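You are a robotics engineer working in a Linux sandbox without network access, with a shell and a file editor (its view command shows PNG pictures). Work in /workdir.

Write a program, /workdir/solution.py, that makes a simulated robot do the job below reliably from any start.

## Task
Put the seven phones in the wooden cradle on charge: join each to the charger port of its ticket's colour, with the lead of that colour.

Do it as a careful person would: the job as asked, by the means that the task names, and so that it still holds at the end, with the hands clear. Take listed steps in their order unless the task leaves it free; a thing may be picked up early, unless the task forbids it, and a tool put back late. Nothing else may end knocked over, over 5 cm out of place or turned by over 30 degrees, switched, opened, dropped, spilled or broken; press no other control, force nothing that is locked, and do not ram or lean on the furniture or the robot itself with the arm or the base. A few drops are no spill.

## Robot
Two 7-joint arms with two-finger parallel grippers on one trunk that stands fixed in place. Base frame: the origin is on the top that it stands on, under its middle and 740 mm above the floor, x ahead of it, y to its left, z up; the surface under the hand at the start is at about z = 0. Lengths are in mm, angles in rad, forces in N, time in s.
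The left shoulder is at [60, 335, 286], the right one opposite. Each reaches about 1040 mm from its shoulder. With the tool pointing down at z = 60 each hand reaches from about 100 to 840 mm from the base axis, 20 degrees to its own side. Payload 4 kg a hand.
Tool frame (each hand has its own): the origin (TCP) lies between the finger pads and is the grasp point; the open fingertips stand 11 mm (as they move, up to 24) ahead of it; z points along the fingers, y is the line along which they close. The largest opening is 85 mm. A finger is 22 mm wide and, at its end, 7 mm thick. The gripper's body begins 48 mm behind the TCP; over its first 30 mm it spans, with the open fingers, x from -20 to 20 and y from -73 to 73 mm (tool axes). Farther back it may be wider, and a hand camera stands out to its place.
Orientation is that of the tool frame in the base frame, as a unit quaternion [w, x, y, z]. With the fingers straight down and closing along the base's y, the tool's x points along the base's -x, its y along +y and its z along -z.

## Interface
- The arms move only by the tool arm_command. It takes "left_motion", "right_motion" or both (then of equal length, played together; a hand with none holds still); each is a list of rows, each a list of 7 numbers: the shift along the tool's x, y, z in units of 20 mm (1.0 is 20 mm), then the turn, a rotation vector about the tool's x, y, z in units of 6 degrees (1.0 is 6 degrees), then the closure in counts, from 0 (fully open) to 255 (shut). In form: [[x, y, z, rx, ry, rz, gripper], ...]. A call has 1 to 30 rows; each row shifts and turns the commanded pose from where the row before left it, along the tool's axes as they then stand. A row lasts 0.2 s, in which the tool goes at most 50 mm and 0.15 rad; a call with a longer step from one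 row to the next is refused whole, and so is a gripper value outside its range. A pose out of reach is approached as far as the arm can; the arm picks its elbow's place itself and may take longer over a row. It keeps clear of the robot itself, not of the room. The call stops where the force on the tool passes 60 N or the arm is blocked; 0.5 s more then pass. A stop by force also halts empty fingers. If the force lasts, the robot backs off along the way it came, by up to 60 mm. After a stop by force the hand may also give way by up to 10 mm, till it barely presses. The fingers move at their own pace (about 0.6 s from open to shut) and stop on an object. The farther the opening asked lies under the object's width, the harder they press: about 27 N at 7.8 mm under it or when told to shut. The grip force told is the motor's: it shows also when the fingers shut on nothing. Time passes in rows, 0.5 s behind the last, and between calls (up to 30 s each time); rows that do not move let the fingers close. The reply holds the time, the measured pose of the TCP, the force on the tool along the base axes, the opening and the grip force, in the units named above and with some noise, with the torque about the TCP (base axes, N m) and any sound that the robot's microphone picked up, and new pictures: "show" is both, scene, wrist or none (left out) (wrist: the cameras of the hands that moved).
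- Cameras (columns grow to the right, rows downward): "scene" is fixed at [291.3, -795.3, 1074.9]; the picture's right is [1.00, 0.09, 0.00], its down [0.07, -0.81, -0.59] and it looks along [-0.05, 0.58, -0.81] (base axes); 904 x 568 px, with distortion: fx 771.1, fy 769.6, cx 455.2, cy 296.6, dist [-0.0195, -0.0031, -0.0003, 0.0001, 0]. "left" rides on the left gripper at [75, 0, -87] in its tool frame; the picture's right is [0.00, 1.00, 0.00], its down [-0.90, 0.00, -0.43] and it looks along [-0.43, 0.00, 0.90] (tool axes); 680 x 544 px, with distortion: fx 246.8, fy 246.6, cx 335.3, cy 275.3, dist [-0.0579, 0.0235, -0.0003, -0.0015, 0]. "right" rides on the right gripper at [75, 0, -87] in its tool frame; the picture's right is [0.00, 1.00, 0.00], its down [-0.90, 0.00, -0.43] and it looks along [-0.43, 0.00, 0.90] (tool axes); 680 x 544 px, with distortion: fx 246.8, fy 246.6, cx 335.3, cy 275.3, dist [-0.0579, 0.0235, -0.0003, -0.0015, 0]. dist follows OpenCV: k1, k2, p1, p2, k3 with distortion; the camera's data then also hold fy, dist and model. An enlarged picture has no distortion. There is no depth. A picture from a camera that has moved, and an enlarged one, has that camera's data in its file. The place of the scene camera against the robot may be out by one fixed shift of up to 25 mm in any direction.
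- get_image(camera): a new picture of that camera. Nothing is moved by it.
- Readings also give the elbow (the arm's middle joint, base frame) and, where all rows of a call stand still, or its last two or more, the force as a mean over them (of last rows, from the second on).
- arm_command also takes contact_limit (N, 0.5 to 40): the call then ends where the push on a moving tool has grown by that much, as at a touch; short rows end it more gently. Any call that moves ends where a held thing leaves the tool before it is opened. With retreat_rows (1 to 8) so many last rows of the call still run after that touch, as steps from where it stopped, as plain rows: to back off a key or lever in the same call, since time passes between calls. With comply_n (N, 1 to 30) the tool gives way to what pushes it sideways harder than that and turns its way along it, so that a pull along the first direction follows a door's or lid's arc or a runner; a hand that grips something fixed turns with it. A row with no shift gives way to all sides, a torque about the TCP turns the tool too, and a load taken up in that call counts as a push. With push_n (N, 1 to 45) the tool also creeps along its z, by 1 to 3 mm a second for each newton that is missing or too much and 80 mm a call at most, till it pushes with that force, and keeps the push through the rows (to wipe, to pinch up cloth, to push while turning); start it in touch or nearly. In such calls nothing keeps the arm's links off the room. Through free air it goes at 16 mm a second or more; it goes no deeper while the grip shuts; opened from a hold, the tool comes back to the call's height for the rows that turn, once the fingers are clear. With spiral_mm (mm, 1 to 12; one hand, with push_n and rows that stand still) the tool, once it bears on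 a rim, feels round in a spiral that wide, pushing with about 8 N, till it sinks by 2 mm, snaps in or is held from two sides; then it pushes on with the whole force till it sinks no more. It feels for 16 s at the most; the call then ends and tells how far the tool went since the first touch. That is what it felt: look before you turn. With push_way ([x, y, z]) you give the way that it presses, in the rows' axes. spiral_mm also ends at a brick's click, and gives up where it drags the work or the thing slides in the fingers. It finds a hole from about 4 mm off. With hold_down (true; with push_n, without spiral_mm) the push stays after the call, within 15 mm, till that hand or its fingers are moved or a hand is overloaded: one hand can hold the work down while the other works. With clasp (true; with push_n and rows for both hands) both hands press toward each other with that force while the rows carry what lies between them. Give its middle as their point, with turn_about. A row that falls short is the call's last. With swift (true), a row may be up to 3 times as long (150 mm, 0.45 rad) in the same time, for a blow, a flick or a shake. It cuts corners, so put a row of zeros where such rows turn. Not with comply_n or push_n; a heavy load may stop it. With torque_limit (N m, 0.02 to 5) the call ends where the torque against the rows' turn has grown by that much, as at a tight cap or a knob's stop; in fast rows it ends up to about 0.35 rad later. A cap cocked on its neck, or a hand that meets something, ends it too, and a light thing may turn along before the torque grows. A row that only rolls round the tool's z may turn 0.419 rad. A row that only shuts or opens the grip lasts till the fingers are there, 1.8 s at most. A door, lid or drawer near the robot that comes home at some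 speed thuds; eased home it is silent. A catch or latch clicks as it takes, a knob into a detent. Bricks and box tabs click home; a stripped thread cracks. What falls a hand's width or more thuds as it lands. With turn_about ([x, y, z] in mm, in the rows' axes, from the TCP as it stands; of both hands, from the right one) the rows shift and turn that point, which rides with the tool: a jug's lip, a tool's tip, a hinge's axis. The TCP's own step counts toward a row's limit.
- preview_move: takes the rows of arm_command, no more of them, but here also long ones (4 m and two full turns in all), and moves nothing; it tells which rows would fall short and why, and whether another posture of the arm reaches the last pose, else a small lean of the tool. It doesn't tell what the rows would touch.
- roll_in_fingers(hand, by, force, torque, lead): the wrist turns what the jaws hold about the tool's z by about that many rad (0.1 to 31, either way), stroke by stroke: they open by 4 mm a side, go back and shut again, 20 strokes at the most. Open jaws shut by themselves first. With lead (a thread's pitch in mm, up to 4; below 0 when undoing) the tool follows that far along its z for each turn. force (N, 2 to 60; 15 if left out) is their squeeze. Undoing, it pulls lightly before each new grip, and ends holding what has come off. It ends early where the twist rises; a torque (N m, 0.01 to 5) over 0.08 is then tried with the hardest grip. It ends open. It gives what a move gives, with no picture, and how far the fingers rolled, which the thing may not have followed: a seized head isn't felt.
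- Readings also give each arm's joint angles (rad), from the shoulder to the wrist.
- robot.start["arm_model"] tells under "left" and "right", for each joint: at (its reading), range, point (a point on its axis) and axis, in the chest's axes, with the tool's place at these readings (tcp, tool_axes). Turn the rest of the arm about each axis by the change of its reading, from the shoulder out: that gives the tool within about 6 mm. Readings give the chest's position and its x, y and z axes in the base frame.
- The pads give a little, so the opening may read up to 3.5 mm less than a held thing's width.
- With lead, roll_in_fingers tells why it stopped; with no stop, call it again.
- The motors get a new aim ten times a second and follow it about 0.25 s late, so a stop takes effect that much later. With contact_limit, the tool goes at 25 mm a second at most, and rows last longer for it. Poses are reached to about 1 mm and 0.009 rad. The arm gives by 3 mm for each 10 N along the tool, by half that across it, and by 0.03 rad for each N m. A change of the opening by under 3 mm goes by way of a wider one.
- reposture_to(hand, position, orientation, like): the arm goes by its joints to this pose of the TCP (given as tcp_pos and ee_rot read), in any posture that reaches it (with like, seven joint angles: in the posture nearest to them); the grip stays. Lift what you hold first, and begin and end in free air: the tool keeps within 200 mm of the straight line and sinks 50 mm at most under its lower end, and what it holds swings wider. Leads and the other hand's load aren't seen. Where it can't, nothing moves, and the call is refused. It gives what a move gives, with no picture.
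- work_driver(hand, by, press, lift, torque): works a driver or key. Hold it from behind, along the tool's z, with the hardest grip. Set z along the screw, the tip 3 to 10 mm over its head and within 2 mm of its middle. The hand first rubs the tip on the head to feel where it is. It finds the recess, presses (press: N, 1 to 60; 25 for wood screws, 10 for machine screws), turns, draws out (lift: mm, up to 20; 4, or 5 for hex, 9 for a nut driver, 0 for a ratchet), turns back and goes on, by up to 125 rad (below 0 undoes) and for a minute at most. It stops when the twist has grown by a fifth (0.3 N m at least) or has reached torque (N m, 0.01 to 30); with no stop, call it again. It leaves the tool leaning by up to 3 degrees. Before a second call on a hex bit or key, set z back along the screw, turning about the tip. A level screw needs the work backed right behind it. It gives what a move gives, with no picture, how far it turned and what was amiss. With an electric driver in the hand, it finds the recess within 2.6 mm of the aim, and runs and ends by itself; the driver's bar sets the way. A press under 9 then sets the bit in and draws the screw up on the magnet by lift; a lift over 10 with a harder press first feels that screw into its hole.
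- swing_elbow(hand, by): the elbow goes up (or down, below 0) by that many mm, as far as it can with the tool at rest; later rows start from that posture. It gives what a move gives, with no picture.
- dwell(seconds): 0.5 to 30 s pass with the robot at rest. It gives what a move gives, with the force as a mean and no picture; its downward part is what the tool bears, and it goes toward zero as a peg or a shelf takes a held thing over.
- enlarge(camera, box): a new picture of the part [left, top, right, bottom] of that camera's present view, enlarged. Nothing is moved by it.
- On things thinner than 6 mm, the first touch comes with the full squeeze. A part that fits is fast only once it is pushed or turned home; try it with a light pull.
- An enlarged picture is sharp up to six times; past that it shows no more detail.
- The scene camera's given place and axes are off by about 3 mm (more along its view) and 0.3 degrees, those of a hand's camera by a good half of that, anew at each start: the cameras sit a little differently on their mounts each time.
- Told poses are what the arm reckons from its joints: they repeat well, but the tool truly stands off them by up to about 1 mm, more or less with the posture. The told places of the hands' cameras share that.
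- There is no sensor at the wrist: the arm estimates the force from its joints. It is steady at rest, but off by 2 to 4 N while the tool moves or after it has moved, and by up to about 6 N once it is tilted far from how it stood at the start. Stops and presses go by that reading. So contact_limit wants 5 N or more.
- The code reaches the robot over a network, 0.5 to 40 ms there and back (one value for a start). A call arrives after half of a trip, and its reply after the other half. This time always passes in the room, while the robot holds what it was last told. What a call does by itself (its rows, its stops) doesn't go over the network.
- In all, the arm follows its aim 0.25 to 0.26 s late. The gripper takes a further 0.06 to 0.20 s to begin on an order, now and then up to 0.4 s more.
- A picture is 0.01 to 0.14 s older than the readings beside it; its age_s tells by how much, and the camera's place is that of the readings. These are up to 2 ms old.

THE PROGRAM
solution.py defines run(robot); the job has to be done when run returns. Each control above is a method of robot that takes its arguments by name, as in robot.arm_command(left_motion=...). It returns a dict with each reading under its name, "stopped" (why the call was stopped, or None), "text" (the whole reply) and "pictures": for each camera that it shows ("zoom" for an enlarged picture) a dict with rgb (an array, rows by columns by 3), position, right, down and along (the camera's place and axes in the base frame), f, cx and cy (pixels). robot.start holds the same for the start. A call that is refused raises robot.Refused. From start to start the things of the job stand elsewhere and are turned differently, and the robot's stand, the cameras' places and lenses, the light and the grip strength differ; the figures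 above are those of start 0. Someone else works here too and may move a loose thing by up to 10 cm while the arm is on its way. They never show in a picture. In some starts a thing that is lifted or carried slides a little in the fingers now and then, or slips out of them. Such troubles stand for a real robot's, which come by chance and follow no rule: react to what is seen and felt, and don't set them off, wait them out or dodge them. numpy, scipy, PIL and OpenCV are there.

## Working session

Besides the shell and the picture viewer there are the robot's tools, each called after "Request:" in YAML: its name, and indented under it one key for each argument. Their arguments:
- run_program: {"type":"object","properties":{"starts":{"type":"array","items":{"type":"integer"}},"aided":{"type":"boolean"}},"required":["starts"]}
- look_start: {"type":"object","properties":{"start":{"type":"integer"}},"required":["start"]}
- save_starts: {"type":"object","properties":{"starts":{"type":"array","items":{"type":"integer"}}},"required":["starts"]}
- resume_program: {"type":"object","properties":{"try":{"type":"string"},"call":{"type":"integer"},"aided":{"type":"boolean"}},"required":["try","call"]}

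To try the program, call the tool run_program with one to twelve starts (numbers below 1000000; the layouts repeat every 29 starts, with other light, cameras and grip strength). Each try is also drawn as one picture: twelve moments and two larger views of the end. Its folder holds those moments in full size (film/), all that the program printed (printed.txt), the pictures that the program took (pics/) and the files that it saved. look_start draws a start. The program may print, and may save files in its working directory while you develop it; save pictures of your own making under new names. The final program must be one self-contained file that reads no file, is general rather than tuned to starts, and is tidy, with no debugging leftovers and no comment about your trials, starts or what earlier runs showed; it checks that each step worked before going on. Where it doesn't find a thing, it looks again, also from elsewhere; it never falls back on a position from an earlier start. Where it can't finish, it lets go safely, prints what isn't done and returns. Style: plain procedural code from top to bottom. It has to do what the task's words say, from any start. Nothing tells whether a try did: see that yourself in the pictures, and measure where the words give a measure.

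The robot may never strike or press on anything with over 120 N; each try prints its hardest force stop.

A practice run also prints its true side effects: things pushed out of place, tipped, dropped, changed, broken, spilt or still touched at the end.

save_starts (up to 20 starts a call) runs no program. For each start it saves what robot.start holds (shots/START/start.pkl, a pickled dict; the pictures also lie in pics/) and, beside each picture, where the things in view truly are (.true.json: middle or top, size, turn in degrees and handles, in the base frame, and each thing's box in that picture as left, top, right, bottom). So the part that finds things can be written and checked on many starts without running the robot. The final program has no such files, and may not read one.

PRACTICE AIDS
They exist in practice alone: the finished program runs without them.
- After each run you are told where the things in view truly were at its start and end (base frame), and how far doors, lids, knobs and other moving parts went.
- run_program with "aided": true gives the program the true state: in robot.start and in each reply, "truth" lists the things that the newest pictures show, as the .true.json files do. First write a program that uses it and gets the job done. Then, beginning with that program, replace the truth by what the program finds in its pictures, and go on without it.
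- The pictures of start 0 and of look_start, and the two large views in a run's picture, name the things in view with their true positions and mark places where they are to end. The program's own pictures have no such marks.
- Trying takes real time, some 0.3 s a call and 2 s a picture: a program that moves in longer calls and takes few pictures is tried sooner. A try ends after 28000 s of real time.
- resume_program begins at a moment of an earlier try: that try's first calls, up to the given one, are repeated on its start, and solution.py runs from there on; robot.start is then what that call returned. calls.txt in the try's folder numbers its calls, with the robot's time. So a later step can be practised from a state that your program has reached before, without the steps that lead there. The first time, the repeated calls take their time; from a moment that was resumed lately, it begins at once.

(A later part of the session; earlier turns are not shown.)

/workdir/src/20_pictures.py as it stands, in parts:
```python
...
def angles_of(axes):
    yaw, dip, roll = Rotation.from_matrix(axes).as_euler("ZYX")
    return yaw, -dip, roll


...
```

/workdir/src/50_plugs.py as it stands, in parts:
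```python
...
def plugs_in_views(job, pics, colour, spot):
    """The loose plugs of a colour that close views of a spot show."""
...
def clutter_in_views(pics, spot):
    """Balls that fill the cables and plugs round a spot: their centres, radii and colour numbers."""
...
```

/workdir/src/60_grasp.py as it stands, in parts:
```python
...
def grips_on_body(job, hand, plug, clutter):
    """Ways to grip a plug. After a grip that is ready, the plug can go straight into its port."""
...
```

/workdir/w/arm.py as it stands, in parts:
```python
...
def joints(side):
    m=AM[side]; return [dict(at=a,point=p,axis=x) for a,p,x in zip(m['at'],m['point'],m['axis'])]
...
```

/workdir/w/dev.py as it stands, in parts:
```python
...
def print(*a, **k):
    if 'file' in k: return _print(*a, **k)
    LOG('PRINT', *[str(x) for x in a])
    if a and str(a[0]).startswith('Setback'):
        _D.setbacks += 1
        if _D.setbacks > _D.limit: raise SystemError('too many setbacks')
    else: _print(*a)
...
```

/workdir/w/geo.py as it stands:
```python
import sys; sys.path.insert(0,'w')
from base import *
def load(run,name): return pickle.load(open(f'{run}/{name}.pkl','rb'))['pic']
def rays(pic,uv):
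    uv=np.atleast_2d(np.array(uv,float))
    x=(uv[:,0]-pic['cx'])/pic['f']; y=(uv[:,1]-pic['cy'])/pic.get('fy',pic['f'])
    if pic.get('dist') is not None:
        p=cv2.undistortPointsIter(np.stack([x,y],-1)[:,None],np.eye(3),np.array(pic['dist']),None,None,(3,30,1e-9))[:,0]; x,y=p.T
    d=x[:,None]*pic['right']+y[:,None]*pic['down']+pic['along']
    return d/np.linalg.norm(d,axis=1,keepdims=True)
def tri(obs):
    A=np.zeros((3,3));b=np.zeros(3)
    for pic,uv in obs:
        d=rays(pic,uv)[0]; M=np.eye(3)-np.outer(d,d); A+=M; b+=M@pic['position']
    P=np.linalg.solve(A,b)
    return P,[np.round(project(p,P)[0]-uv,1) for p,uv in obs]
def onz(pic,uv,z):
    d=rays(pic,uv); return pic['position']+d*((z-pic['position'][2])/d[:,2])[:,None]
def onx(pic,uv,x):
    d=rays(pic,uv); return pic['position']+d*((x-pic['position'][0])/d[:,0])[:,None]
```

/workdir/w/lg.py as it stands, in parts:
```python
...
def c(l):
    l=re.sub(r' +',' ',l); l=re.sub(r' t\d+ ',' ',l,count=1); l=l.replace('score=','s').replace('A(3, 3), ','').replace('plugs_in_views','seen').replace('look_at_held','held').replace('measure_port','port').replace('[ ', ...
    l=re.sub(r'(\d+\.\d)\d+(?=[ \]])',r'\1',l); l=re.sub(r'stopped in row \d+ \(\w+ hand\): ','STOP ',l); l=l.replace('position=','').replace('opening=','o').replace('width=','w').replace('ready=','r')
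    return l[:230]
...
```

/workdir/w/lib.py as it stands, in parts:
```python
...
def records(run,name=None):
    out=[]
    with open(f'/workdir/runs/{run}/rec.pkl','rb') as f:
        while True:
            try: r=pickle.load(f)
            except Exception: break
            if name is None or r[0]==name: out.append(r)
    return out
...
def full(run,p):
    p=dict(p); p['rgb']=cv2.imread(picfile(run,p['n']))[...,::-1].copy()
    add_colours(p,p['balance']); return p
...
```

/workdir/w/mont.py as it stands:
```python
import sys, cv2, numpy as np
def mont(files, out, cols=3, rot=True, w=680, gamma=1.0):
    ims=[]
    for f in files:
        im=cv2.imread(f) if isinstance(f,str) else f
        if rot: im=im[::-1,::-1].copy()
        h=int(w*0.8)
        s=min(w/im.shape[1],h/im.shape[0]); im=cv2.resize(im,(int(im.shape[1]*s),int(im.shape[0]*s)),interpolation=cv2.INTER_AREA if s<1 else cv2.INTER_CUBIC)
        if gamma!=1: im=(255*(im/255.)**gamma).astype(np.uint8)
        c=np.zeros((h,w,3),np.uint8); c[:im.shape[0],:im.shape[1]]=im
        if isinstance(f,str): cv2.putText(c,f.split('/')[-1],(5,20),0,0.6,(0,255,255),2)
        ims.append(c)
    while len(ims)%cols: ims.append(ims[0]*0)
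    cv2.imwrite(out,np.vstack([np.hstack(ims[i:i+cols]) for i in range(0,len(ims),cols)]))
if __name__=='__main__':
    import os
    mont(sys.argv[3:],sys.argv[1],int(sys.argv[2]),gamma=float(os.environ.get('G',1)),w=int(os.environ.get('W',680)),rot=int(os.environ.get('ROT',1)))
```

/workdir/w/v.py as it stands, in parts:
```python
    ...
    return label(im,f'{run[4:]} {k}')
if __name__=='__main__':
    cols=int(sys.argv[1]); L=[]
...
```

View /workdir/w/m.png

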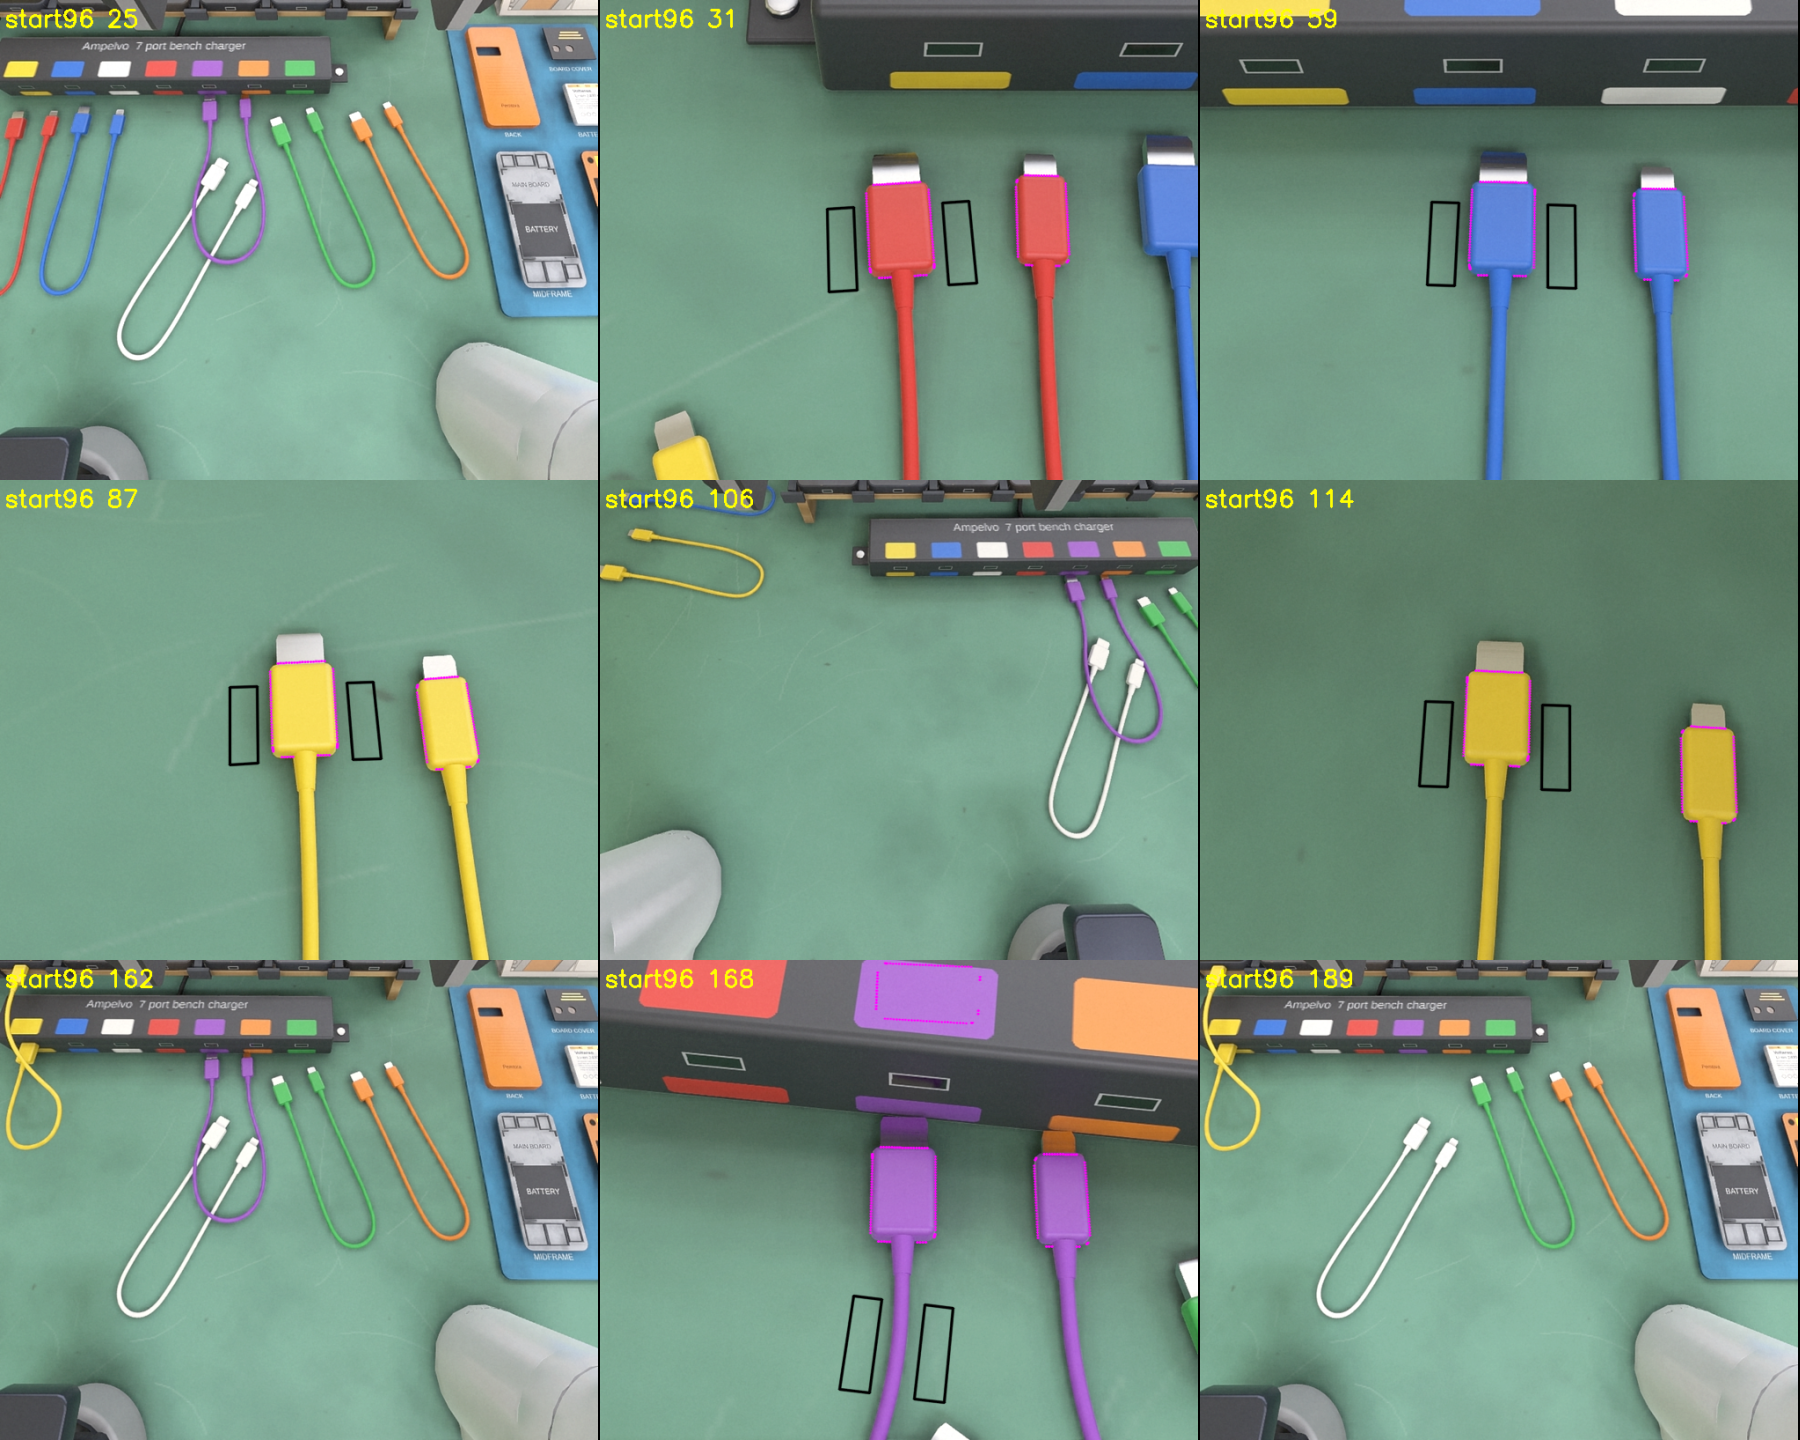

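```bash
cd /workdir; cat > w/t_plan.py <<'E'
from lib import *
def replan(run,n,show=True):
    R=records(run)
    pics=[full(run,r[4]) for r in R if r[0]=='pic' and r[1]<=n][-3:]
    r=[r for r in R if r[0]=='plugs_in_views' and r[2]==n][0]
    job,_,colour,spot=r[3]
    hand=[h for h in job.hands if h.name==pics[0]['hand']][0]
    plugs=plugs_in_views(job,pics,colour,spot); cl=clutter_in_views(pics,spot)
    for p in plugs:
        print(p.kind,p.centre,np.degrees(angles_of(p.axes)),round(p.score,2))
        g=sorted(grips_on_body(job,hand,p,cl),key=lambda g:-g.score)[:2]
        for x in g: print('   body',x.position,round(x.room,2),round(x.score,2),x.held.ready)
        loc=(cl.points-p.centre)@p.axes; near=(np.abs(loc[:,0])<22)&(np.abs(loc[:,1])<22)&(loc[:,2]<30)
        if show: print(np.c_[loc[near],cl.radii[near],cl.numbers[near]].round(1))
    return job,hand,pics,plugs,cl
if __name__=='__main__':
    replan(sys.argv[1],int(sys.argv[2]))
E
cd w; python t_plan.py 019_start96 168 | head -40; python t_plan.py 019_start62 167 | head -50; python lg.py 019_start58 107 146 | cut -c1-200;  python lg.py 019_start58 287 375 | cut -c1-200
```

```text
narrow [ 332.09 -107.65    3.17] [5.98 3.1  1.6 ] 0.65
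   body [ 322.15 -108.7    24.7 ] 2.5 2.5 False
   body [ 322.3  -110.19   24.7 ] 2.5 2.35 False
[[-21.8   0.    0.2   1.8   6. ]
 [-20.3  -0.1   0.1   1.8   6. ]
 [-20.1   1.4   1.5   1.    6. ]
 [-18.8  -0.3   0.    2.    6. ]
 [-18.6   1.3   1.5   1.4   6. ]
 [-17.3  -0.4  -0.1   1.9   6. ]
 [-17.1   1.1   1.4   1.7   6. ]
 [-15.7  -0.6   1.4   2.    6. ]
 [-15.6   0.9   1.3   1.9   6. ]
 [-14.2  -0.7   1.3   2.    6. ]
 [-14.1   0.8   1.2   2.3   6. ]
 [-12.8  -0.9   1.2   2.    6. ]
 [-12.6   0.6   1.2   2.5   6. ]
 [-12.4   2.1   1.1   1.    6. ]
 [-11.3  -1.    1.1   2.2   6. ]
 [-11.1   0.5   1.1   2.9   6. ]
 [-11.    2.    1.    1.7   6. ]
 [-10.8   3.4   1.    0.9   6. ]
 [-10.   -4.1   2.7   1.4   6. ]
 [ -9.9  -2.7   1.1   2.    6. ]
 [ -9.8  -1.2   1.1   2.9   6. ]
 [ -9.5   0.3   2.5   3.8   6. ]
 [ -9.4   1.8   2.5   2.9   6. ]
 [ -9.2   3.3   2.4   2.6   6. ]
 [ -9.2   4.8   0.9   1.7   6. ]
 [ -8.6  -4.3   1.1   2.    6. ]
 [ -8.4  -2.8   1.    3.4   6. ]
 [ -8.2  -1.3   2.5   4.1   6. ]
 [ -8.1   0.2   2.4   5.1   6. ]
 [ -7.9   1.7   2.4   4.4   6. ]
 [ -7.8   3.1   0.8   3.4   6. ]
 [ -7.7   4.6   0.8   1.9   6. ]
 [ -7.1  -4.5   1.    2.    6. ]
 [ -7.   -3.    1.    3.5   6. ]
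 [ -6.8  -1.5   0.9   5.    6. ]
 [ -6.6   0.    2.4   6.2   6. ]
 [ -6.5   1.5   0.8   5.    6. ]
narrow [616.15 455.55   2.46] [101.26  -1.24  -4.07] 0.7
   body [616.74 452.6   24.7 ] -9.7 -7.34 True
   body [618.21 452.9   24.7 ] -9.9 -7.35 True
[[-5.3 11.4 25.3  0.8  5. ]
 [-3.9 11.1 25.3  1.1  5. ]
 [-2.3 10.9 23.8  1.   5. ]
 ...
 [-7.1 -6.1 -3.1  1.4  5. ]
 [-5.6 -6.4 -3.1  1.1  5. ]
 [-4.1 -6.7 -3.1  0.9  5. ]]
wide [580.79 445.29   3.8 ] [87.43 -1.12  0.53] 0.65
   body [581.06 451.29  24.7 ] -0.89 -1.09 False
   body [579.56 451.35  24.7 ] -0.89 -1.24 False
[[-14.5   9.2  27.6   1.1   5. ]
 [-13.    9.3  27.7   1.1   5. ]
 [-11.5   9.4  29.2   1.1   5. ]
 [-10.    9.4  29.2   1.    5. ]
 [ -8.5   9.5  29.3   0.9   5. ]
 [ -7.    9.6  29.3   0.8   5. ]
 [ -5.5   9.6  29.3   0.8   5. ]
 [-14.3   7.7  24.7   1.7   5. ]
 [-12.8   7.7  23.2   2.2   5. ]
 [-11.3   7.8  24.7   2.3   5. ]
 [ -9.8   7.9  24.7   2.2   5. ]
 [ -8.4   7.9  24.8   2.1   5. ]
 [ -6.9   8.   24.8   2.1   5. ]
 [ -5.4   8.1  24.8   2.    5. ]
 [ -3.9   8.2  24.9   2.    5. ]
 [ -2.4   8.2  24.9   1.9   5. ]
 [ -0.9   8.3  26.4   1.8   5. ]
 [  0.7   8.3  23.4   1.5   5. ]
 [  2.3   8.4  19.    1.2   5. ]
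 [  3.8   8.4  16.    0.9   5. ]
 [-14.2   6.2  21.7   1.4   5. ]
 [-12.7   6.2  20.2   3.    5. ]
 [-11.2   6.3  20.2   3.4   5. ]
 [ -9.7   6.3  20.3   3.4   5. ]
 [ -8.2   6.4  20.3   3.3   5. ]
 [ -6.7   6.5  20.3   3.3   5. ]
 [ -5.2   6.5  20.3   3.3   5. ]
 [ -3.7   6.6  20.4   3.1   5. ]
 [ -2.2   6.7  20.4   3.1   5. ]
 [ -0.7   6.7  20.4   3.1   5. ]
 [  0.8   6.8  20.5   2.9   5. ]
 [  2.4   6.9  17.5   2.6   5. ]
 [  3.9   6.9  14.5   2.3   5. ]
 [  5.5   6.9  11.5   2.    5. ]
 [  7.1   7.    7.1   1.7   5. ]
 [  8.6   7.    4.1   1.3   5. ]
 [-14.1   4.6  18.7   1.1   5. ]
#107 >start_lead yellow
#107 guesses_on = (<yellow wide [312.5 232.3 3.] ypr[-30. -0. 0.] s1.00>, <yellow narrow [291.5 198.3 3.] ypr[-30. -0. 0.] s1.00>, <yellow narrow [709.5 386.3 3.] ypr[-84. -0. 0.] s0.71>)
#113 seen = (<yellow wide [314.4 231.3 4.2] ypr[-31.6 -0.1 2.3] s0.84>, <yellow narrow [293.4 197.4 4.1] ypr[-31.8 -0.5 -0.1] s0.68>)
#113 plan_grip = <[311.8 232.9 24.7] ypr[31.6 -0. 0.] o23.3 held=<yellow wide w16.0 rTrue [-3. 0. 20.7] ypr[0. -0. 0.]> room=2.5 s7.20>
#117 move left [311.6 232.3 25.4] F [-1.7 0.3 1.4] w 23.10
#118 picked w 16.00
#121 ELBOW arm_command rel 512 [147. 492. 665.] [312.2 232.7 294.3] j7 2.71
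#122 ELBOW swing_elbow rel 451 [87. 430.9 693.9] [312.2 232.2 294.9] j7 2.9 ()
#123 ELBOW arm_command rel 503 [127. 483. 672.] [311.2 231.9 410.] j7 2.77
#124 ELBOW swing_elbow rel 460 [76. 439.9 692.] [311.5 231.9 409.8] j7 2.9 ()
#130 way_past_cables = [0. 0. 0.]
#132 held <yellow wide w16.0 rTrue [-2.6 -0.1 20.7] ypr[0. -0. 0.] s0.49> pic132
#132 port = ([398.9 130.1 26.], 0.83)
#134 move left [385.2 130.3 46.8] F [-13. -0.5 4.3] w 16.0 heard: snap
#138 plug_in = True
#138 >finish_lead yellow narrow
#146 seen = ()
#146 PRINT Setback: no plug of the yellow lead was found that can be gripped
#146 >finish_lead yellow narrow
#287 >start_lead blue
#287 guesses_on = (<blue wide [499.5 410.3 3.] ypr[162. -0. 0.] s1.00>, <blue narrow [556.5 459.3 3.] ypr[90. -0. 0.] s1.00>, <blue narrow [557.5 393.3 3.] ypr[156. -0. 0.] s0.61>)
#293 seen = (<blue wide [499.0 410.0 4.6] ypr[162.4 0. 1.] s0.71>, <blue narrow [556.6 452.6 5.1] ypr[90.3 -1.4 0.6] s0.27>)
#293 plan_grip = <[501.9 409.1 24.7] ypr[-162.4 -0. 0.] o23.1 held=<blue wide w16.0 rTrue [-3. -0. 20.7] ypr[0. -0. 0.]> room=2.5 s7.20>
#295 move left [501.2 410. 24.4] F [-1.2 0.9 1.8] w 22.80
#296 picked w 16.00
#307 way_past_cables = [0. 0. 0.]
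#309 held <blue wide w16.0 rTrue [-2.3 0.1 20.7] ypr[0. -0. 0.] s0.57> pic309
#309 port = ([399. 80.6 26.], 0.72)
#311 move left [386.2 80.4 46.8] F [-11. -0.6 0.8] w 16.0 heard: snap
#315 plug_in = True
#315 >finish_lead blue narrow
#321 seen = (<blue narrow [301.1 -4.1 5.5] ypr[-93.3 -6.1 18.4] s0.47>)
#321 plan_grip = <[301.3 -1.1 25.7] ypr[-86.7 -0. 0.] o20.7 held=<blue narrow w12.5 rFalse [3. -0. 20.2] ypr[180. -0. 0.]> room=2.5 s3.20>
#323 move left [300.9 -0.3 25.2] F [-2.2 -0.3 0.6] w 20.80
#324 picked w 12.70
#328 move left [346.1 9.8 25.5] F [-1.7 1. 1.] w 12.70
#330 >finish_lead blue narrow
#336 guesses_on = (<blue wide [387.5 76.3 3.] ypr[0. -0. 0.] s0.86>, <blue narrow [366.5 22.3 3.] ypr[-42. -0. 0.] s1.00>)
#342 seen = (<blue narrow [364.6 26.5 8.2] ypr[-44.2 -13.8 13.] s0.64>, <blue wide [410.5 80.4 45.7] ypr[88.2 8. 70.] s0.45>)
#342 plan_grip = <[362.4 28.6 28.4] ypr[44.2 -0. 0.] o20.5 held=<blue narrow w12.5 rFalse [-3. -0. 20.2] ypr[0. -0. 0.]> room=2.5 s3.20>
#344 move left [363.4 28.6 28.7] F [-1.4 0.2 0.5] w 21.20
#345 picked w 12.70
#349 move left [349.1 10.6 28.7] F [-1. 0.6 2.2] w 12.7 STOP limit
#351 >finish_lead blue narrow
#357 guesses_on = (<blue narrow [354.5 6.3 3.] ypr[-48. -0. 0.] s1.00>, <blue wide [387.5 76.3 3.] ypr[0. -0. 0.] s0.85>, <blue narrow [288.5 74.3 3.] ypr[138. -0. 0.] s0.64>)
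#363 seen = (<blue narrow [354.7 6.7 7.1] ypr[-49.3 -8.5 8.3] s0.81>)
#363 plan_grip = <[352.8 9.0 27.3] ypr[49.3 -0. 0.] o20.2 held=<blue narrow w12.5 rFalse [-3. 0. 20.2] ypr[0. -0. 0.]> room=2.5 s3.20>
#367 move left [352.9 9.2 27.5] F [-1.2 0.6 1.7] w 20.00
#368 picked w 12.70
#372 move left [346.6 10.7 27.2] F [-1.9 0.4 3.6] w 12.70
#374 >finish_lead blue narrowException ignored on flushing sys.stdout:
BrokenPipeError: [Errno 32] Broken pipe
```

```bash
cd /workdir; python w/lg.py 019_start58 53 80 | cut -c1-220; python w/v.py 3 019s58:25,49,76,103,107,283,293,336,357
```

```text
#53 lead_in_the_way = blue
#53 >put_aside blue
#53 free_strip = 132.03
#53 guesses_on = (<blue wide [302.5 75.3 3.] ypr[6. -0. 0.] s1.00>, <blue narrow [310.5 36.3 3.] ypr[6. -0. 0.] s1.00>)
#59 seen = (<blue narrow [310.1 37.4 4.4] ypr[9. -2.7 -1.] s0.58>, <blue wide [304.2 76.9 5.0] ypr[8.9 0.8 0.2] s0.54>)
#59 plan_grip = <[265.0 30.0 25.0] ypr[-9.1 -0. 0.] o10.6 held=<blue narrow w3.6 rFalse [-45.6 0. 22.0] ypr[0. -0. 0.]> room=2.5 s1.74>
#61 move left [264.9 30.3 26.] F [-0.7 -0.1 0.2] w 10.40
#62 picked w 3.20
#72 move left [556.9 416. 26.5] F [-0.3 0.3 0.3] w 3.20
#80 lead_in_the_way = purple
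#80 >put_aside purple
#80 free_strip = 29.04
#80 guesses_on = (<purple wide [371.5 79.3 3.] ypr[12. -0. 0.] s1.00>, <purple narrow [380.5 40.3 3.] ypr[12. -0. 0.] s1.00>)
```

View /workdir/w/m.png

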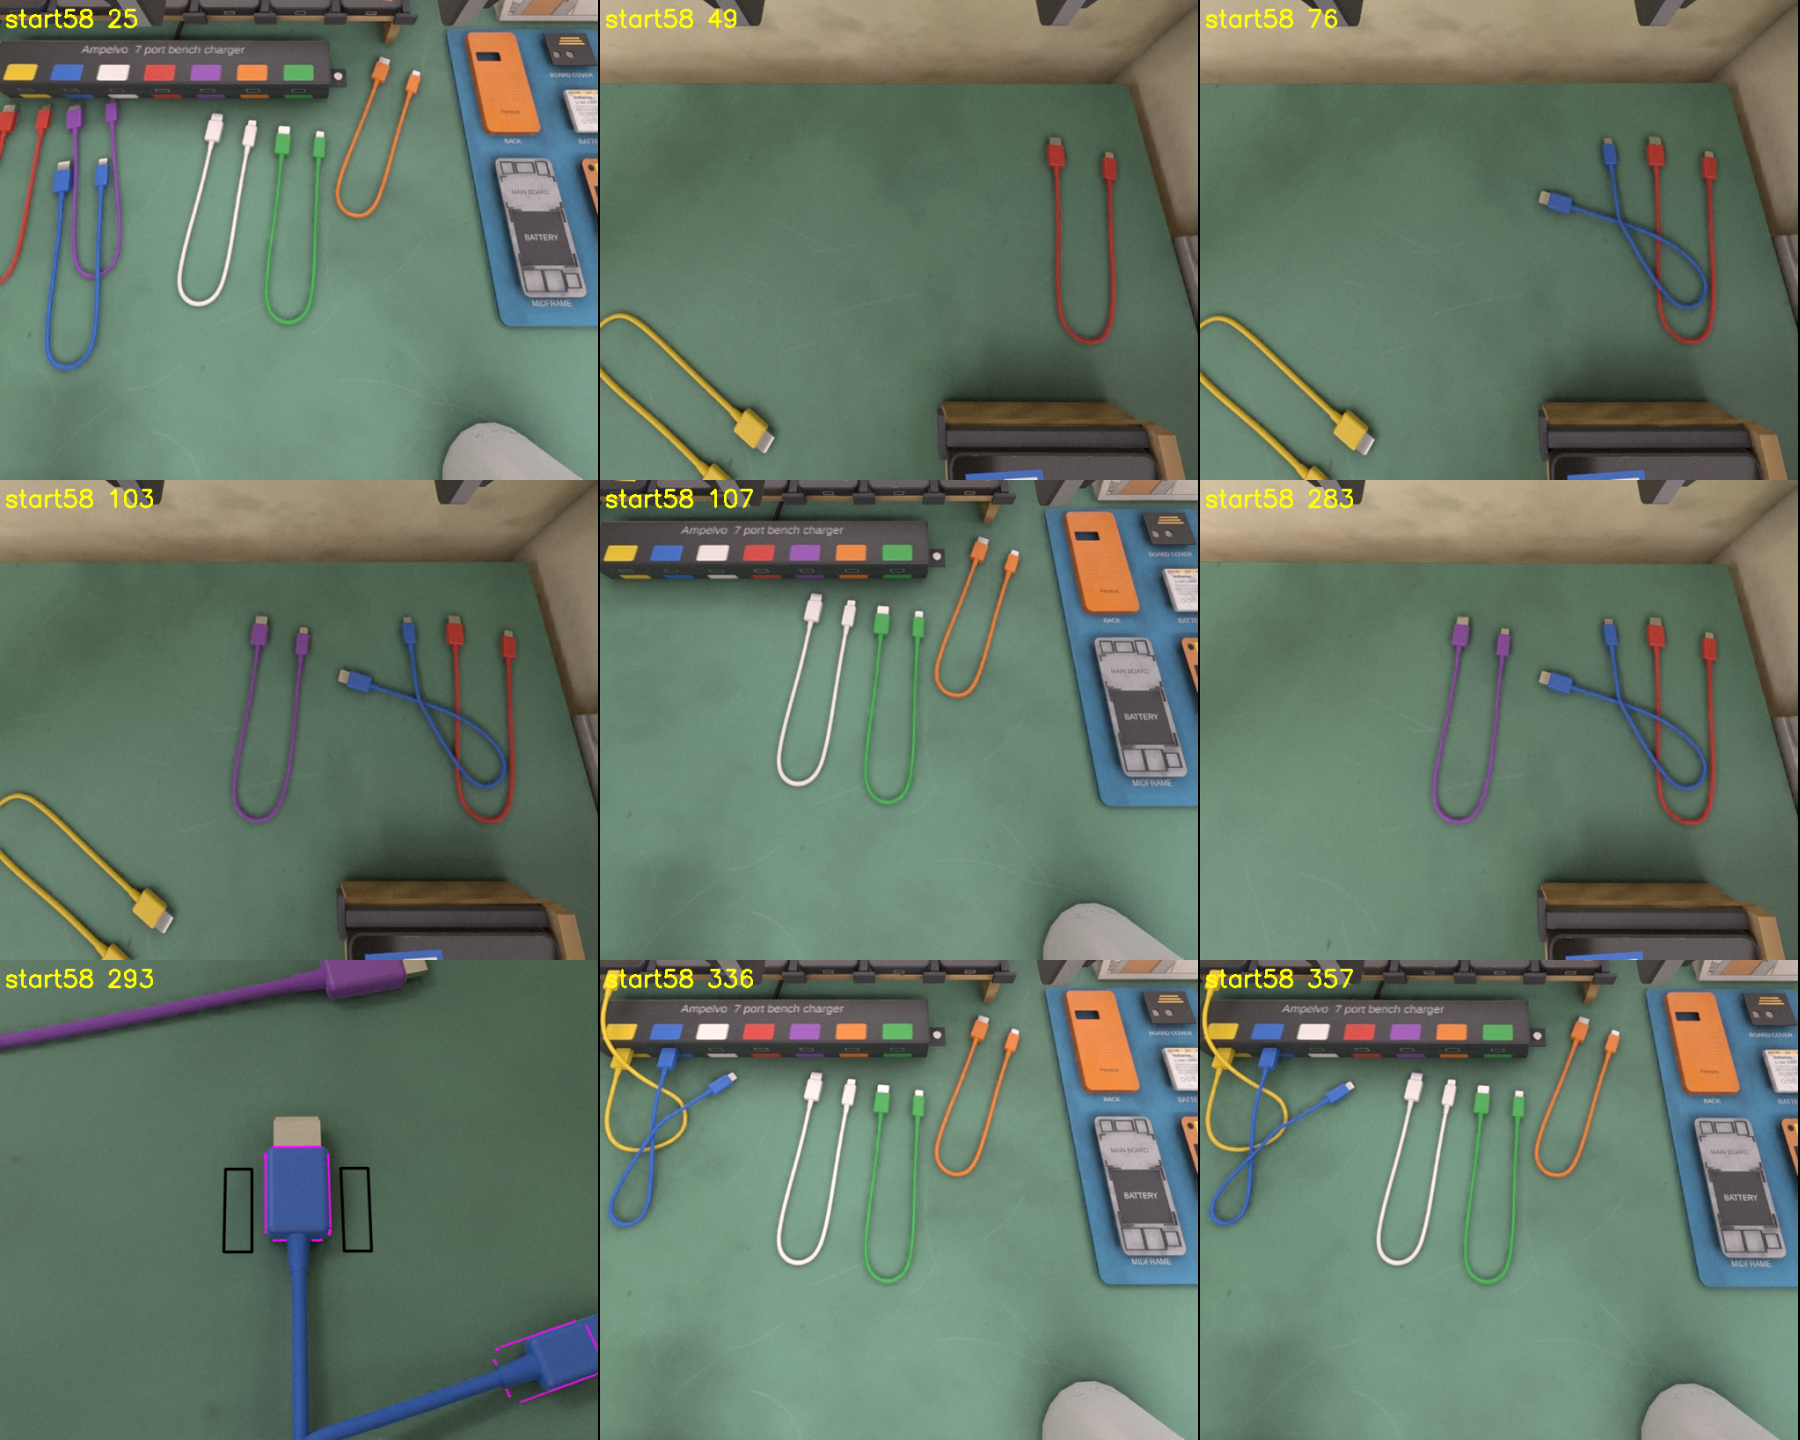

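```bash
cd /workdir; python w/lg.py 019_start62 230 365 | grep -v "guesses_on\|way_past" | cut -c1-200; python w/lg.py 019_start62 563 705 | grep -v "guesses_on\|way_past" | cut -c1-200
```

```text
#230 >start_lead white
#237 seen = (<white wide [316.4 -73.0 4.3] ypr[-8.3 0.3 -0.9] s0.45>, <white narrow [310.7 -112.4 3.4] ypr[-8.3 -0.3 -0.2] s0.45>)
#237 plan_grip = <[313.4 -72.6 24.7] ypr[8.3 -0. 0.] o23.1 held=<white wide w16.0 rTrue [-3. 0. 20.7] ypr[0. -0. 0.]> room=2.5 s7.20>
#239 move right [314.1 -72.8 24.1] F [-0.8 0.5 2.6] w 23.20
#240 picked w 16.00
#252 held <white wide w16.0 rTrue [-12.2 -0.0 20.7] ypr[0. -0. 0.] s0.08> pic252
#252 port = ([348.9 30.2 26.], 0.81)
#254 move right [329.3 30.4 46.5] F [-2.8 1.2 -1.7] w 16.00
#256 held <white wide w16.0 rTrue [-7.3 0.5 20.7] ypr[0. -0. 0.] s0.44> pic256
#256 port = ([349.1 30.3 26.], 0.74)
#258 move right [331.2 30.1 46.3] F [-9.3 1.6 -0.2] w 16.00
#260 held <white wide w16.0 rTrue [-7.5 -0.2 20.7] ypr[0. -0. 0.] s0.33> pic260
#260 port = ([348.9 30.3 26.], 0.80)
#262 move right [330.9 30.3 47.] F [-8.6 1.8 -1.5] w 16.00
#264 held <white wide w16.0 rTrue [-6.6 0.3 20.7] ypr[0. -0. 0.] s0.36> pic264
#264 port = ([349.3 30.3 26.], 0.87)
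#266 move right [331.5 29.9 46.2] F [-11.1 0.4 4.5] w 16.00
#268 plug_in = False
#268 free_strip = -28.05
#268 >lay_out right -28.05
#277 move right [272.6 -28.8 26.5] F [-0.6 1.9 -0.2] w 16.00
#286 >start_lead white
#293 seen = (<white wide [276.0 -27.3 1.3] ypr[-6.1 -1.2 -3.9] s0.45>, <white narrow [257.3 -88.0 0.4] ypr[-14.7 0.1 -6.2] s0.42>)
#293 plan_grip = <[273.1 -27.0 24.7] ypr[6.1 -0. 0.] o23.5 held=<white wide w16.0 rTrue [-3. -0. 20.7] ypr[0. -0. 0.]> room=2.5 s7.20>
#295 move right [273.1 -27. 23.9] F [-1.7 1.8 0.3] w 23.60
#296 picked w 16.00
#308 held <white wide w16.0 rTrue [-2.3 -0.4 20.7] ypr[0. -0. 0.] s0.54> pic308
#308 port = ([349.1 30.2 26.], 0.80)
#310 move right [336.6 30.5 46.3] F [-10.2 0.5 -1.3] w 16.0 heard: snap
#314 plug_in = True
#314 >finish_lead white narrow
#320 seen = (<white narrow [309.3 -35.4 3.0] ypr[-12.3 0.5 -29.8] s0.59>)
#320 plan_grip = <[306.4 -34.7 24.7] ypr[12.3 -0. 0.] o20.8 held=<white narrow w12.5 rFalse [-3. 0. 21.6] ypr[0. -0. 0.]> room=2.5 s3.20>
#322 move right [306.9 -35.2 24.9] F [-0.9 1.1 -0.4] w 20.40
#323 picked w 12.40
#327 move right [293.7 -39.2 26.3] F [0.6 1.6 0.2] w 12.40
#329 >finish_lead white narrow
#343 seen = (<white narrow [297.2 -41.1 2.1] ypr[-22.4 -0.2 2.2] s0.62>)
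#343 plan_grip = <[294.4 -39.9 24.7] ypr[22.4 -0. 0.] o19.7 held=<white narrow w12.5 rTrue [-3. -0. 21.7] ypr[0. -0. 0.]> room=2.5 s5.20>
#345 move right [293.4 -39.6 25.] F [-1.1 0.8 -0.5] w 19.60
#346 picked w 12.40
#351 held <white narrow w12.5 rTrue [-5.3 0.4 21.7] ypr[0. -0. 0.] s0.25> pic351
#351 port = ([419.4 -19.4 72.3], 0.88)
#353 move right [404.8 -19.9 94.6] F [-8.1 -2.2 2.9] w 12.4 heard: snap
#357 plug_in = True
#358 >connect red
#365 lead_in_the_way = green
#365 >put_aside green
#365 free_strip = -28.05
#563 >start_lead green
#569 seen = (<green narrow [332.4 449.8 4.4] ypr[86.8 1.8 0.3] s0.59>, <green wide [290.9 458.8 5.2] ypr[85. -0. 1.8] s0.52>)
#569 plan_grip = <[290.7 455.9 24.7] ypr[-85. -0. 0.] o23.2 held=<green wide w16.0 rTrue [-3. 0. 20.7] ypr[0. -0. 0.]> room=2.5 s7.20>
#571 move left [290.6 456.3 24.5] F [0.9 -0.9 0.4] w 23.20
#572 picked w 16.00
#585 held <green wide w16.0 rTrue [-3.5 -0.0 20.7] ypr[0. -0. 0.] s0.39> pic585
#585 port = ([349.5 -170.0 26.], 0.79)
#587 move left [333.9 -170. 46.3] F [-8.7 2.1 1.8] w 16.0 heard: snap
#591 plug_in = True
#591 >finish_lead green narrow
#598 seen = (<green narrow [280.0 -292.1 0.1] ypr[-36.5 -2.3 -1.] s0.38>)
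#598 PRINT Setback: no plug of the green lead was found that can be gripped
#598 >finish_lead green narrow
#612 seen = (<green wide [359.2 -179.4 38.7] ypr[-15.3 0.4 -69.3] s0.24>)
#618 seen = (<green narrow [280. -291.4 2.1] ypr[-36.5 -0. 0.6] s0.51>)
#618 plan_grip = <[281.4 -292.4 26.4] ypr[36.5 -11.5 0.] o19.5 held=<green narrow w12.5 rFalse [-2.9 -0. 23.3] ypr[-0. 11.5 0.]> room=2.5 s3.20>
#620 move right [281.6 -292. 26.1] F [-1.5 1.4 -0.6] w 20.00
#621 picked w 12.40
#625 move right [294.9 -289.1 28.2] F [-0.6 0.7 3.9] w 12.4 STOP limit
#627 >finish_lead green narrow
#641 seen = (<green narrow [297.0 -290.8 3.6] ypr[-28.3 3.8 32.3] s0.49>)
#641 plan_grip = <[296.5 -290.6 25.6] ypr[28.3 -5.7 0.] o20.7 held=<green narrow w12.5 rFalse [-2.8 -0. 21.8] ypr[-0. 5.7 -0.]> room=2.5 s3.20>
#643 move right [297.1 -290.3 25.4] F [-1.8 2.1 -1.5] w 20.80
#644 picked w 12.40
#648 move right [293.7 -289.7 26.7] F [1.4 0.9 0.8] w 12.40
#650 >finish_lead green narrow
#664 seen = (<green narrow [297.3 -292.1 3.7] ypr[-28.5 0.1 -4.2] s0.62>)
#664 plan_grip = <[296.7 -291.8 25.6] ypr[28.5 -5.7 -0.] o19.9 held=<green narrow w12.5 rFalse [-2.8 -0. 22.5] ypr[-0. 5.7 0.]> room=2.5 s3.20>
#666 move right [296.4 -292. 26.6] F [0. 1.1 0.4] w 20.00
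#667 picked w 12.40
#671 move right [294.2 -289.5 27.4] F [-1.6 1.2 1.6] w 12.4 STOP limit
#680 free_strip = 239.95
#680 >unplug green wide
#683 move right [334. -169.4 45.3] F [-1. 1.6 0.2] w 24.40
#684 picked w 16.00
#685 move right [309.7 -169.9 45.7] F [0.2 0.1 0.3] w 16.0 heard: pop
#685 unplug = right
#685 >lay_out right 239.95
#686 move right [308.8 -169. 224.7] F [0.5 4.3 -7.9] w 16.00
#687 move right [309.9 -169.3 295.3] F [-1. 1.1 -2.9] w 16.0 heard: pop
#694 move right [275.6 -280.1 25.7] F [0.3 0.3 0.9] w 16.00
#703 >start_lead green
```

```bash
cd /workdir/w; cat > t_j.py <<'E'
from lib import *
for run in ('019_start63','019_start78'):
    for name,n0,n1,a,r in records(run):
        if name in('map_bench','plan_grip') and n0<700:
            job=a[0]
            print(n0,name[:4],' '.join('%s j3 %.2f ey %.0f |'%(h.name[0],h.joints[2],h.elbow[1]-job.charger.centre[1]) for h in job.hands),end='   ' if name=='map_bench' else '\n')
    break
E
python t_j.py; cat e18.py
```

```text
18 map_ l j3 -0.07 ey 304 | r j3 -0.18 ey -244 |   31 plan l j3 -0.20 ey 332 | r j3 0.30 ey -258 |
46 map_ l j3 0.36 ey 389 | r j3 0.30 ey -258 |   58 plan l j3 -0.18 ey 287 | r j3 0.30 ey -258 |
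74 map_ l j3 0.36 ey 393 | r j3 0.30 ey -258 |   86 plan l j3 -0.02 ey 370 | r j3 0.30 ey -258 |
101 map_ l j3 0.69 ey 370 | r j3 0.30 ey -258 |   113 plan l j3 0.80 ey 359 | r j3 0.30 ey -258 |
140 plan l j3 0.10 ey 253 | r j3 0.30 ey -258 |
155 map_ l j3 0.20 ey 269 | r j3 0.30 ey -258 |   167 plan l j3 0.08 ey 220 | r j3 0.30 ey -258 |
182 map_ l j3 0.80 ey 358 | r j3 0.30 ey -258 |   194 plan l j3 0.74 ey 341 | r j3 0.30 ey -258 |
222 plan l j3 0.07 ey 223 | r j3 0.30 ey -258 |
237 map_ l j3 0.09 ey 322 | r j3 0.30 ey -258 |   250 plan l j3 0.50 ey 427 | r j3 -0.38 ey -217 |
277 plan l j3 0.50 ey 427 | r j3 -0.37 ey -201 |
292 map_ l j3 0.50 ey 427 | r j3 -0.43 ey -194 |   305 plan l j3 0.02 ey 129 | r j3 0.20 ey -256 |
321 map_ l j3 0.77 ey 335 | r j3 0.20 ey -256 |   333 plan l j3 0.71 ey 336 | r j3 0.20 ey -256 |
363 plan l j3 0.67 ey 438 | r j3 -0.36 ey -236 |
378 map_ l j3 0.67 ey 438 | r j3 -0.45 ey -150 |   391 plan l j3 0.85 ey 354 | r j3 0.24 ey -254 |
420 plan l j3 0.48 ey 429 | r j3 -0.31 ey -243 |
435 map_ l j3 0.48 ey 429 | r j3 -0.36 ey -263 |   449 plan l j3 0.53 ey 428 | r j3 -0.20 ey -283 |
476 plan l j3 0.53 ey 428 | r j3 -0.29 ey -274 |
486 map_ l j3 0.53 ey 428 | r j3 -0.35 ey -276 |   500 plan l j3 0.61 ey 433 | r j3 -0.27 ey -271 |
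509 map_ l j3 0.61 ey 433 | r j3 -0.28 ey -272 |   523 plan l j3 0.72 ey 446 | r j3 -0.21 ey -268 |
532 map_ l j3 0.72 ey 446 | r j3 -0.26 ey -271 |   546 plan l j3 0.84 ey 460 | r j3 -0.14 ey -264 |
555 map_ l j3 0.84 ey 460 | r j3 -0.14 ey -263 |   579 map_ l j3 0.79 ey 457 | r j3 -0.35 ey -272 |   593 plan l j3 0.93 ey 463 | r j3 -0.32 ey -270 |
608 map_ l j3 0.93 ey 463 | r j3 -0.38 ey -274 |   623 plan l j3 0.95 ey 475 | r j3 -0.33 ey -270 |
638 map_ l j3 0.95 ey 475 | r j3 -0.29 ey -267 |   653 plan l j3 0.99 ey 473 | r j3 -0.25 ey -266 |
668 map_ l j3 0.99 ey 473 | r j3 -0.36 ey -272 |   683 plan l j3 1.03 ey 493 | r j3 -0.30 ey -268 |
698 map_ l j3 1.03 ey 493 | r j3 -0.36 ey -272 |   
def pinches_on(job, hand, colour, clutter):
    own = clutter.numbers == number_of(colour)
    grips = []
    for middle in clutter.points[own & (clutter.radii > 1.1)][::3]:
        distances = np.linalg.norm(clutter.points - middle, axis=1)
        stretch = clutter.points[own & (distances < 12)]
        if len(stretch) < 10 or clutter.radii[own & (distances < 16)].max() > 2.9:
            continue
        centre = stretch.mean(0)
        _, spread, directions = np.linalg.svd((stretch - centre)[:, :2] / len(stretch) ** 0.5, full_matrices=False)
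        if spread[0] < 5.5 or spread[1] > 1.6:
            continue
        heading = np.arctan2(directions[0, 1], directions[0, 0])
        yaw = tool_yaw(job, hand, centre, heading)
        if abs(wrapped(yaw - heading, np.pi)) > 0.1:
            continue
        position = at_height(centre, FINGERTIP + max(centre[2] - 5, 0.3))
        others = ~own | (distances > 17)
        room = finger_room(job, position, attitude(yaw), CABLE + 8, clutter.points[others], clutter.radii[others])
        held = SimpleNamespace(colour=colour, kind="cable", ready=False, width=CABLE - 0.7, centre=np.zeros(3), axes=FINGERS_DOWN)
        grips.append(SimpleNamespace(position=position, axes=tool_axes(yaw), opening=CABLE + 8, held=held, room=room, score=room))
    return grips

def glide(hand, position, axes, step=40):
    move(hand, leaning(hand, position, axes), step=step, gentle=True)

def hang_lay(hand, spot, heading, aside):
    axes, (ahead, left, _) = attitude(heading) @ hand.held.axes.T, attitude(heading).T
    upright = tool_axes(wrist_angles(hand, hand.axes)[0])
    glide(hand, at_height(hand.position, 225), upright)
    glide(hand, at_height(hand.position, 295), upright, 10)
    glide(hand, at_height(hand.position, 410), upright)
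    over = spot + 30 * ahead - aside * left
    glide(hand, at_height(over, 410), axes)
    glide(hand, at_height(over, 280), axes)
    glide(hand, at_height(over, 235), axes, 4)
    glide(hand, at_height(spot, CLEAR_HEIGHT), axes, 20)
    check_hold(hand)

def view_lead(job, hand, colour, spot, heading):
    set_opening(hand, 85)
    mid = spot - 60 * attitude(heading)[:, 0]
    travel(hand, *leaning(hand, at_height(mid + attitude(heading) @ (20, 0, 0), 280), tool_axes(heading)), rest=1)
    pic = look_at(hand, at_height(mid, 0), 400)
    points = grid(at_height(spot, 3), X, Y, np.arange(-250, 251.), np.arange(-300, 301.))
    b = SimpleNamespace(points=points, leads={colour: thin_parts((labels_at(pic, points) == number_of(colour)) & ~in_furniture(job, points))})
    gs = guesses_on(b, colour)
    LOG('LANDED', colour, *['%s %s yaw %.0f s%.2f' % (g.kind, ((g.centre - spot) @ attitude(heading))[:2].round(0), np.degrees(wrapped(angles_of(g.axes)[0] - heading)), g.score) for g in gs[:2]])
    return b

def _run(robot):
    job = SimpleNamespace(hands=[new_hand(robot, name) for name in ("left", "right")], seated=set(), missed=[], failures=[])
    for hand in job.hands: take_home_posture(hand)
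    L = job.hands[0]
    for hand in job.hands: calibrate_camera(hand)
    job.ports = find_ports(job.hands)
    wide = [port for (_, kind), port in job.ports.items() if kind == "wide"]
    job.charger = SimpleNamespace(centre=np.mean([port.centre for port in wide], 0), axes=wide[0].axes)
    _D.limit = 6
    b = map_bench(job); colour = 'yellow'
    spots = [(on_bench(job, 150, 480), np.pi / 2), (on_bench(job, -60, 345), 0.0)]
    for k, mode in enumerate(['w', 'w', 'w', 'w', 0, 50, 50, 90, 0, 130]):
        spot, heading = spots[k % 2]
        LOG('MODE', mode, k)
        try:
            gs = guesses_on(b, colour)
            if mode == 'w':
                take_lead(job, colour, gs, hand=L)
                LOG('held', L.held)
                hang_lay(L, spot, heading, 20)
                put_down(L)
            else:
                pts = b.points[b.leads[colour]]
                apex = pts[np.argmax(np.min([np.linalg.norm(pts - g.centre, axis=1) for g in gs[:2]], 0))]
                mean = np.mean([g.centre for g in gs[:2]], 0)
                h = np.arctan2(*(mean - apex)[1::-1])
                local = (pts - apex) @ attitude(h)
                want = apex if mode == 0 else pts[(np.abs(local[:, 0] - mode) < 3) & (local[:, 1] > np.mean(local[np.abs(local[:, 0] - mode) < 3, 1]))].mean(0)
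                pics = close_views(job, L, want, h + (np.pi / 2 if mode == 0 else 0))
                grips = pinches_on(job, L, colour, clutter_in_views(pics, want))
                LOG('pinches', len(grips))
                if not grips: raise Setback('no pinch')
                g = max(grips, key=lambda g: g.room - 0.1 * np.linalg.norm((g.position - want)[:2]))
                g.held.axes = g.axes.T @ attitude(h)
                rel = (at_height(g.position, 0) - at_height(gs[0].centre, 0)) @ attitude(h)
                LOG('pinch', g, 'rel', rel)
                pick_up(job, L, g); LOG('width', L.width)
                axes, ahead = attitude(heading) @ g.held.axes.T, attitude(heading)[:, 0]
                goal = spot + attitude(heading) @ rel
                glide(L, at_height(L.position, 140), g.axes, 20); glide(L, at_height(L.position, 330), g.axes, 15)
                over = goal + (70 if mode < 100 else 20) * ahead
                glide(L, at_height(over, 330), axes); look_at(L, at_height(L.position, 200), 500)
                robot.enlarge(camera='scene', box=[300, 0, 800, 320])
                glide(L, at_height(over, 230), axes); glide(L, at_height(over, 150), axes, 6)
                glide(L, at_height(goal, 50), axes, 15); LOG('width', L.width)
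                put_down(L)
        except Setback as s:
            print('Setback', s); let_go(job)
        b = view_lead(job, L, colour, spot, heading)
```

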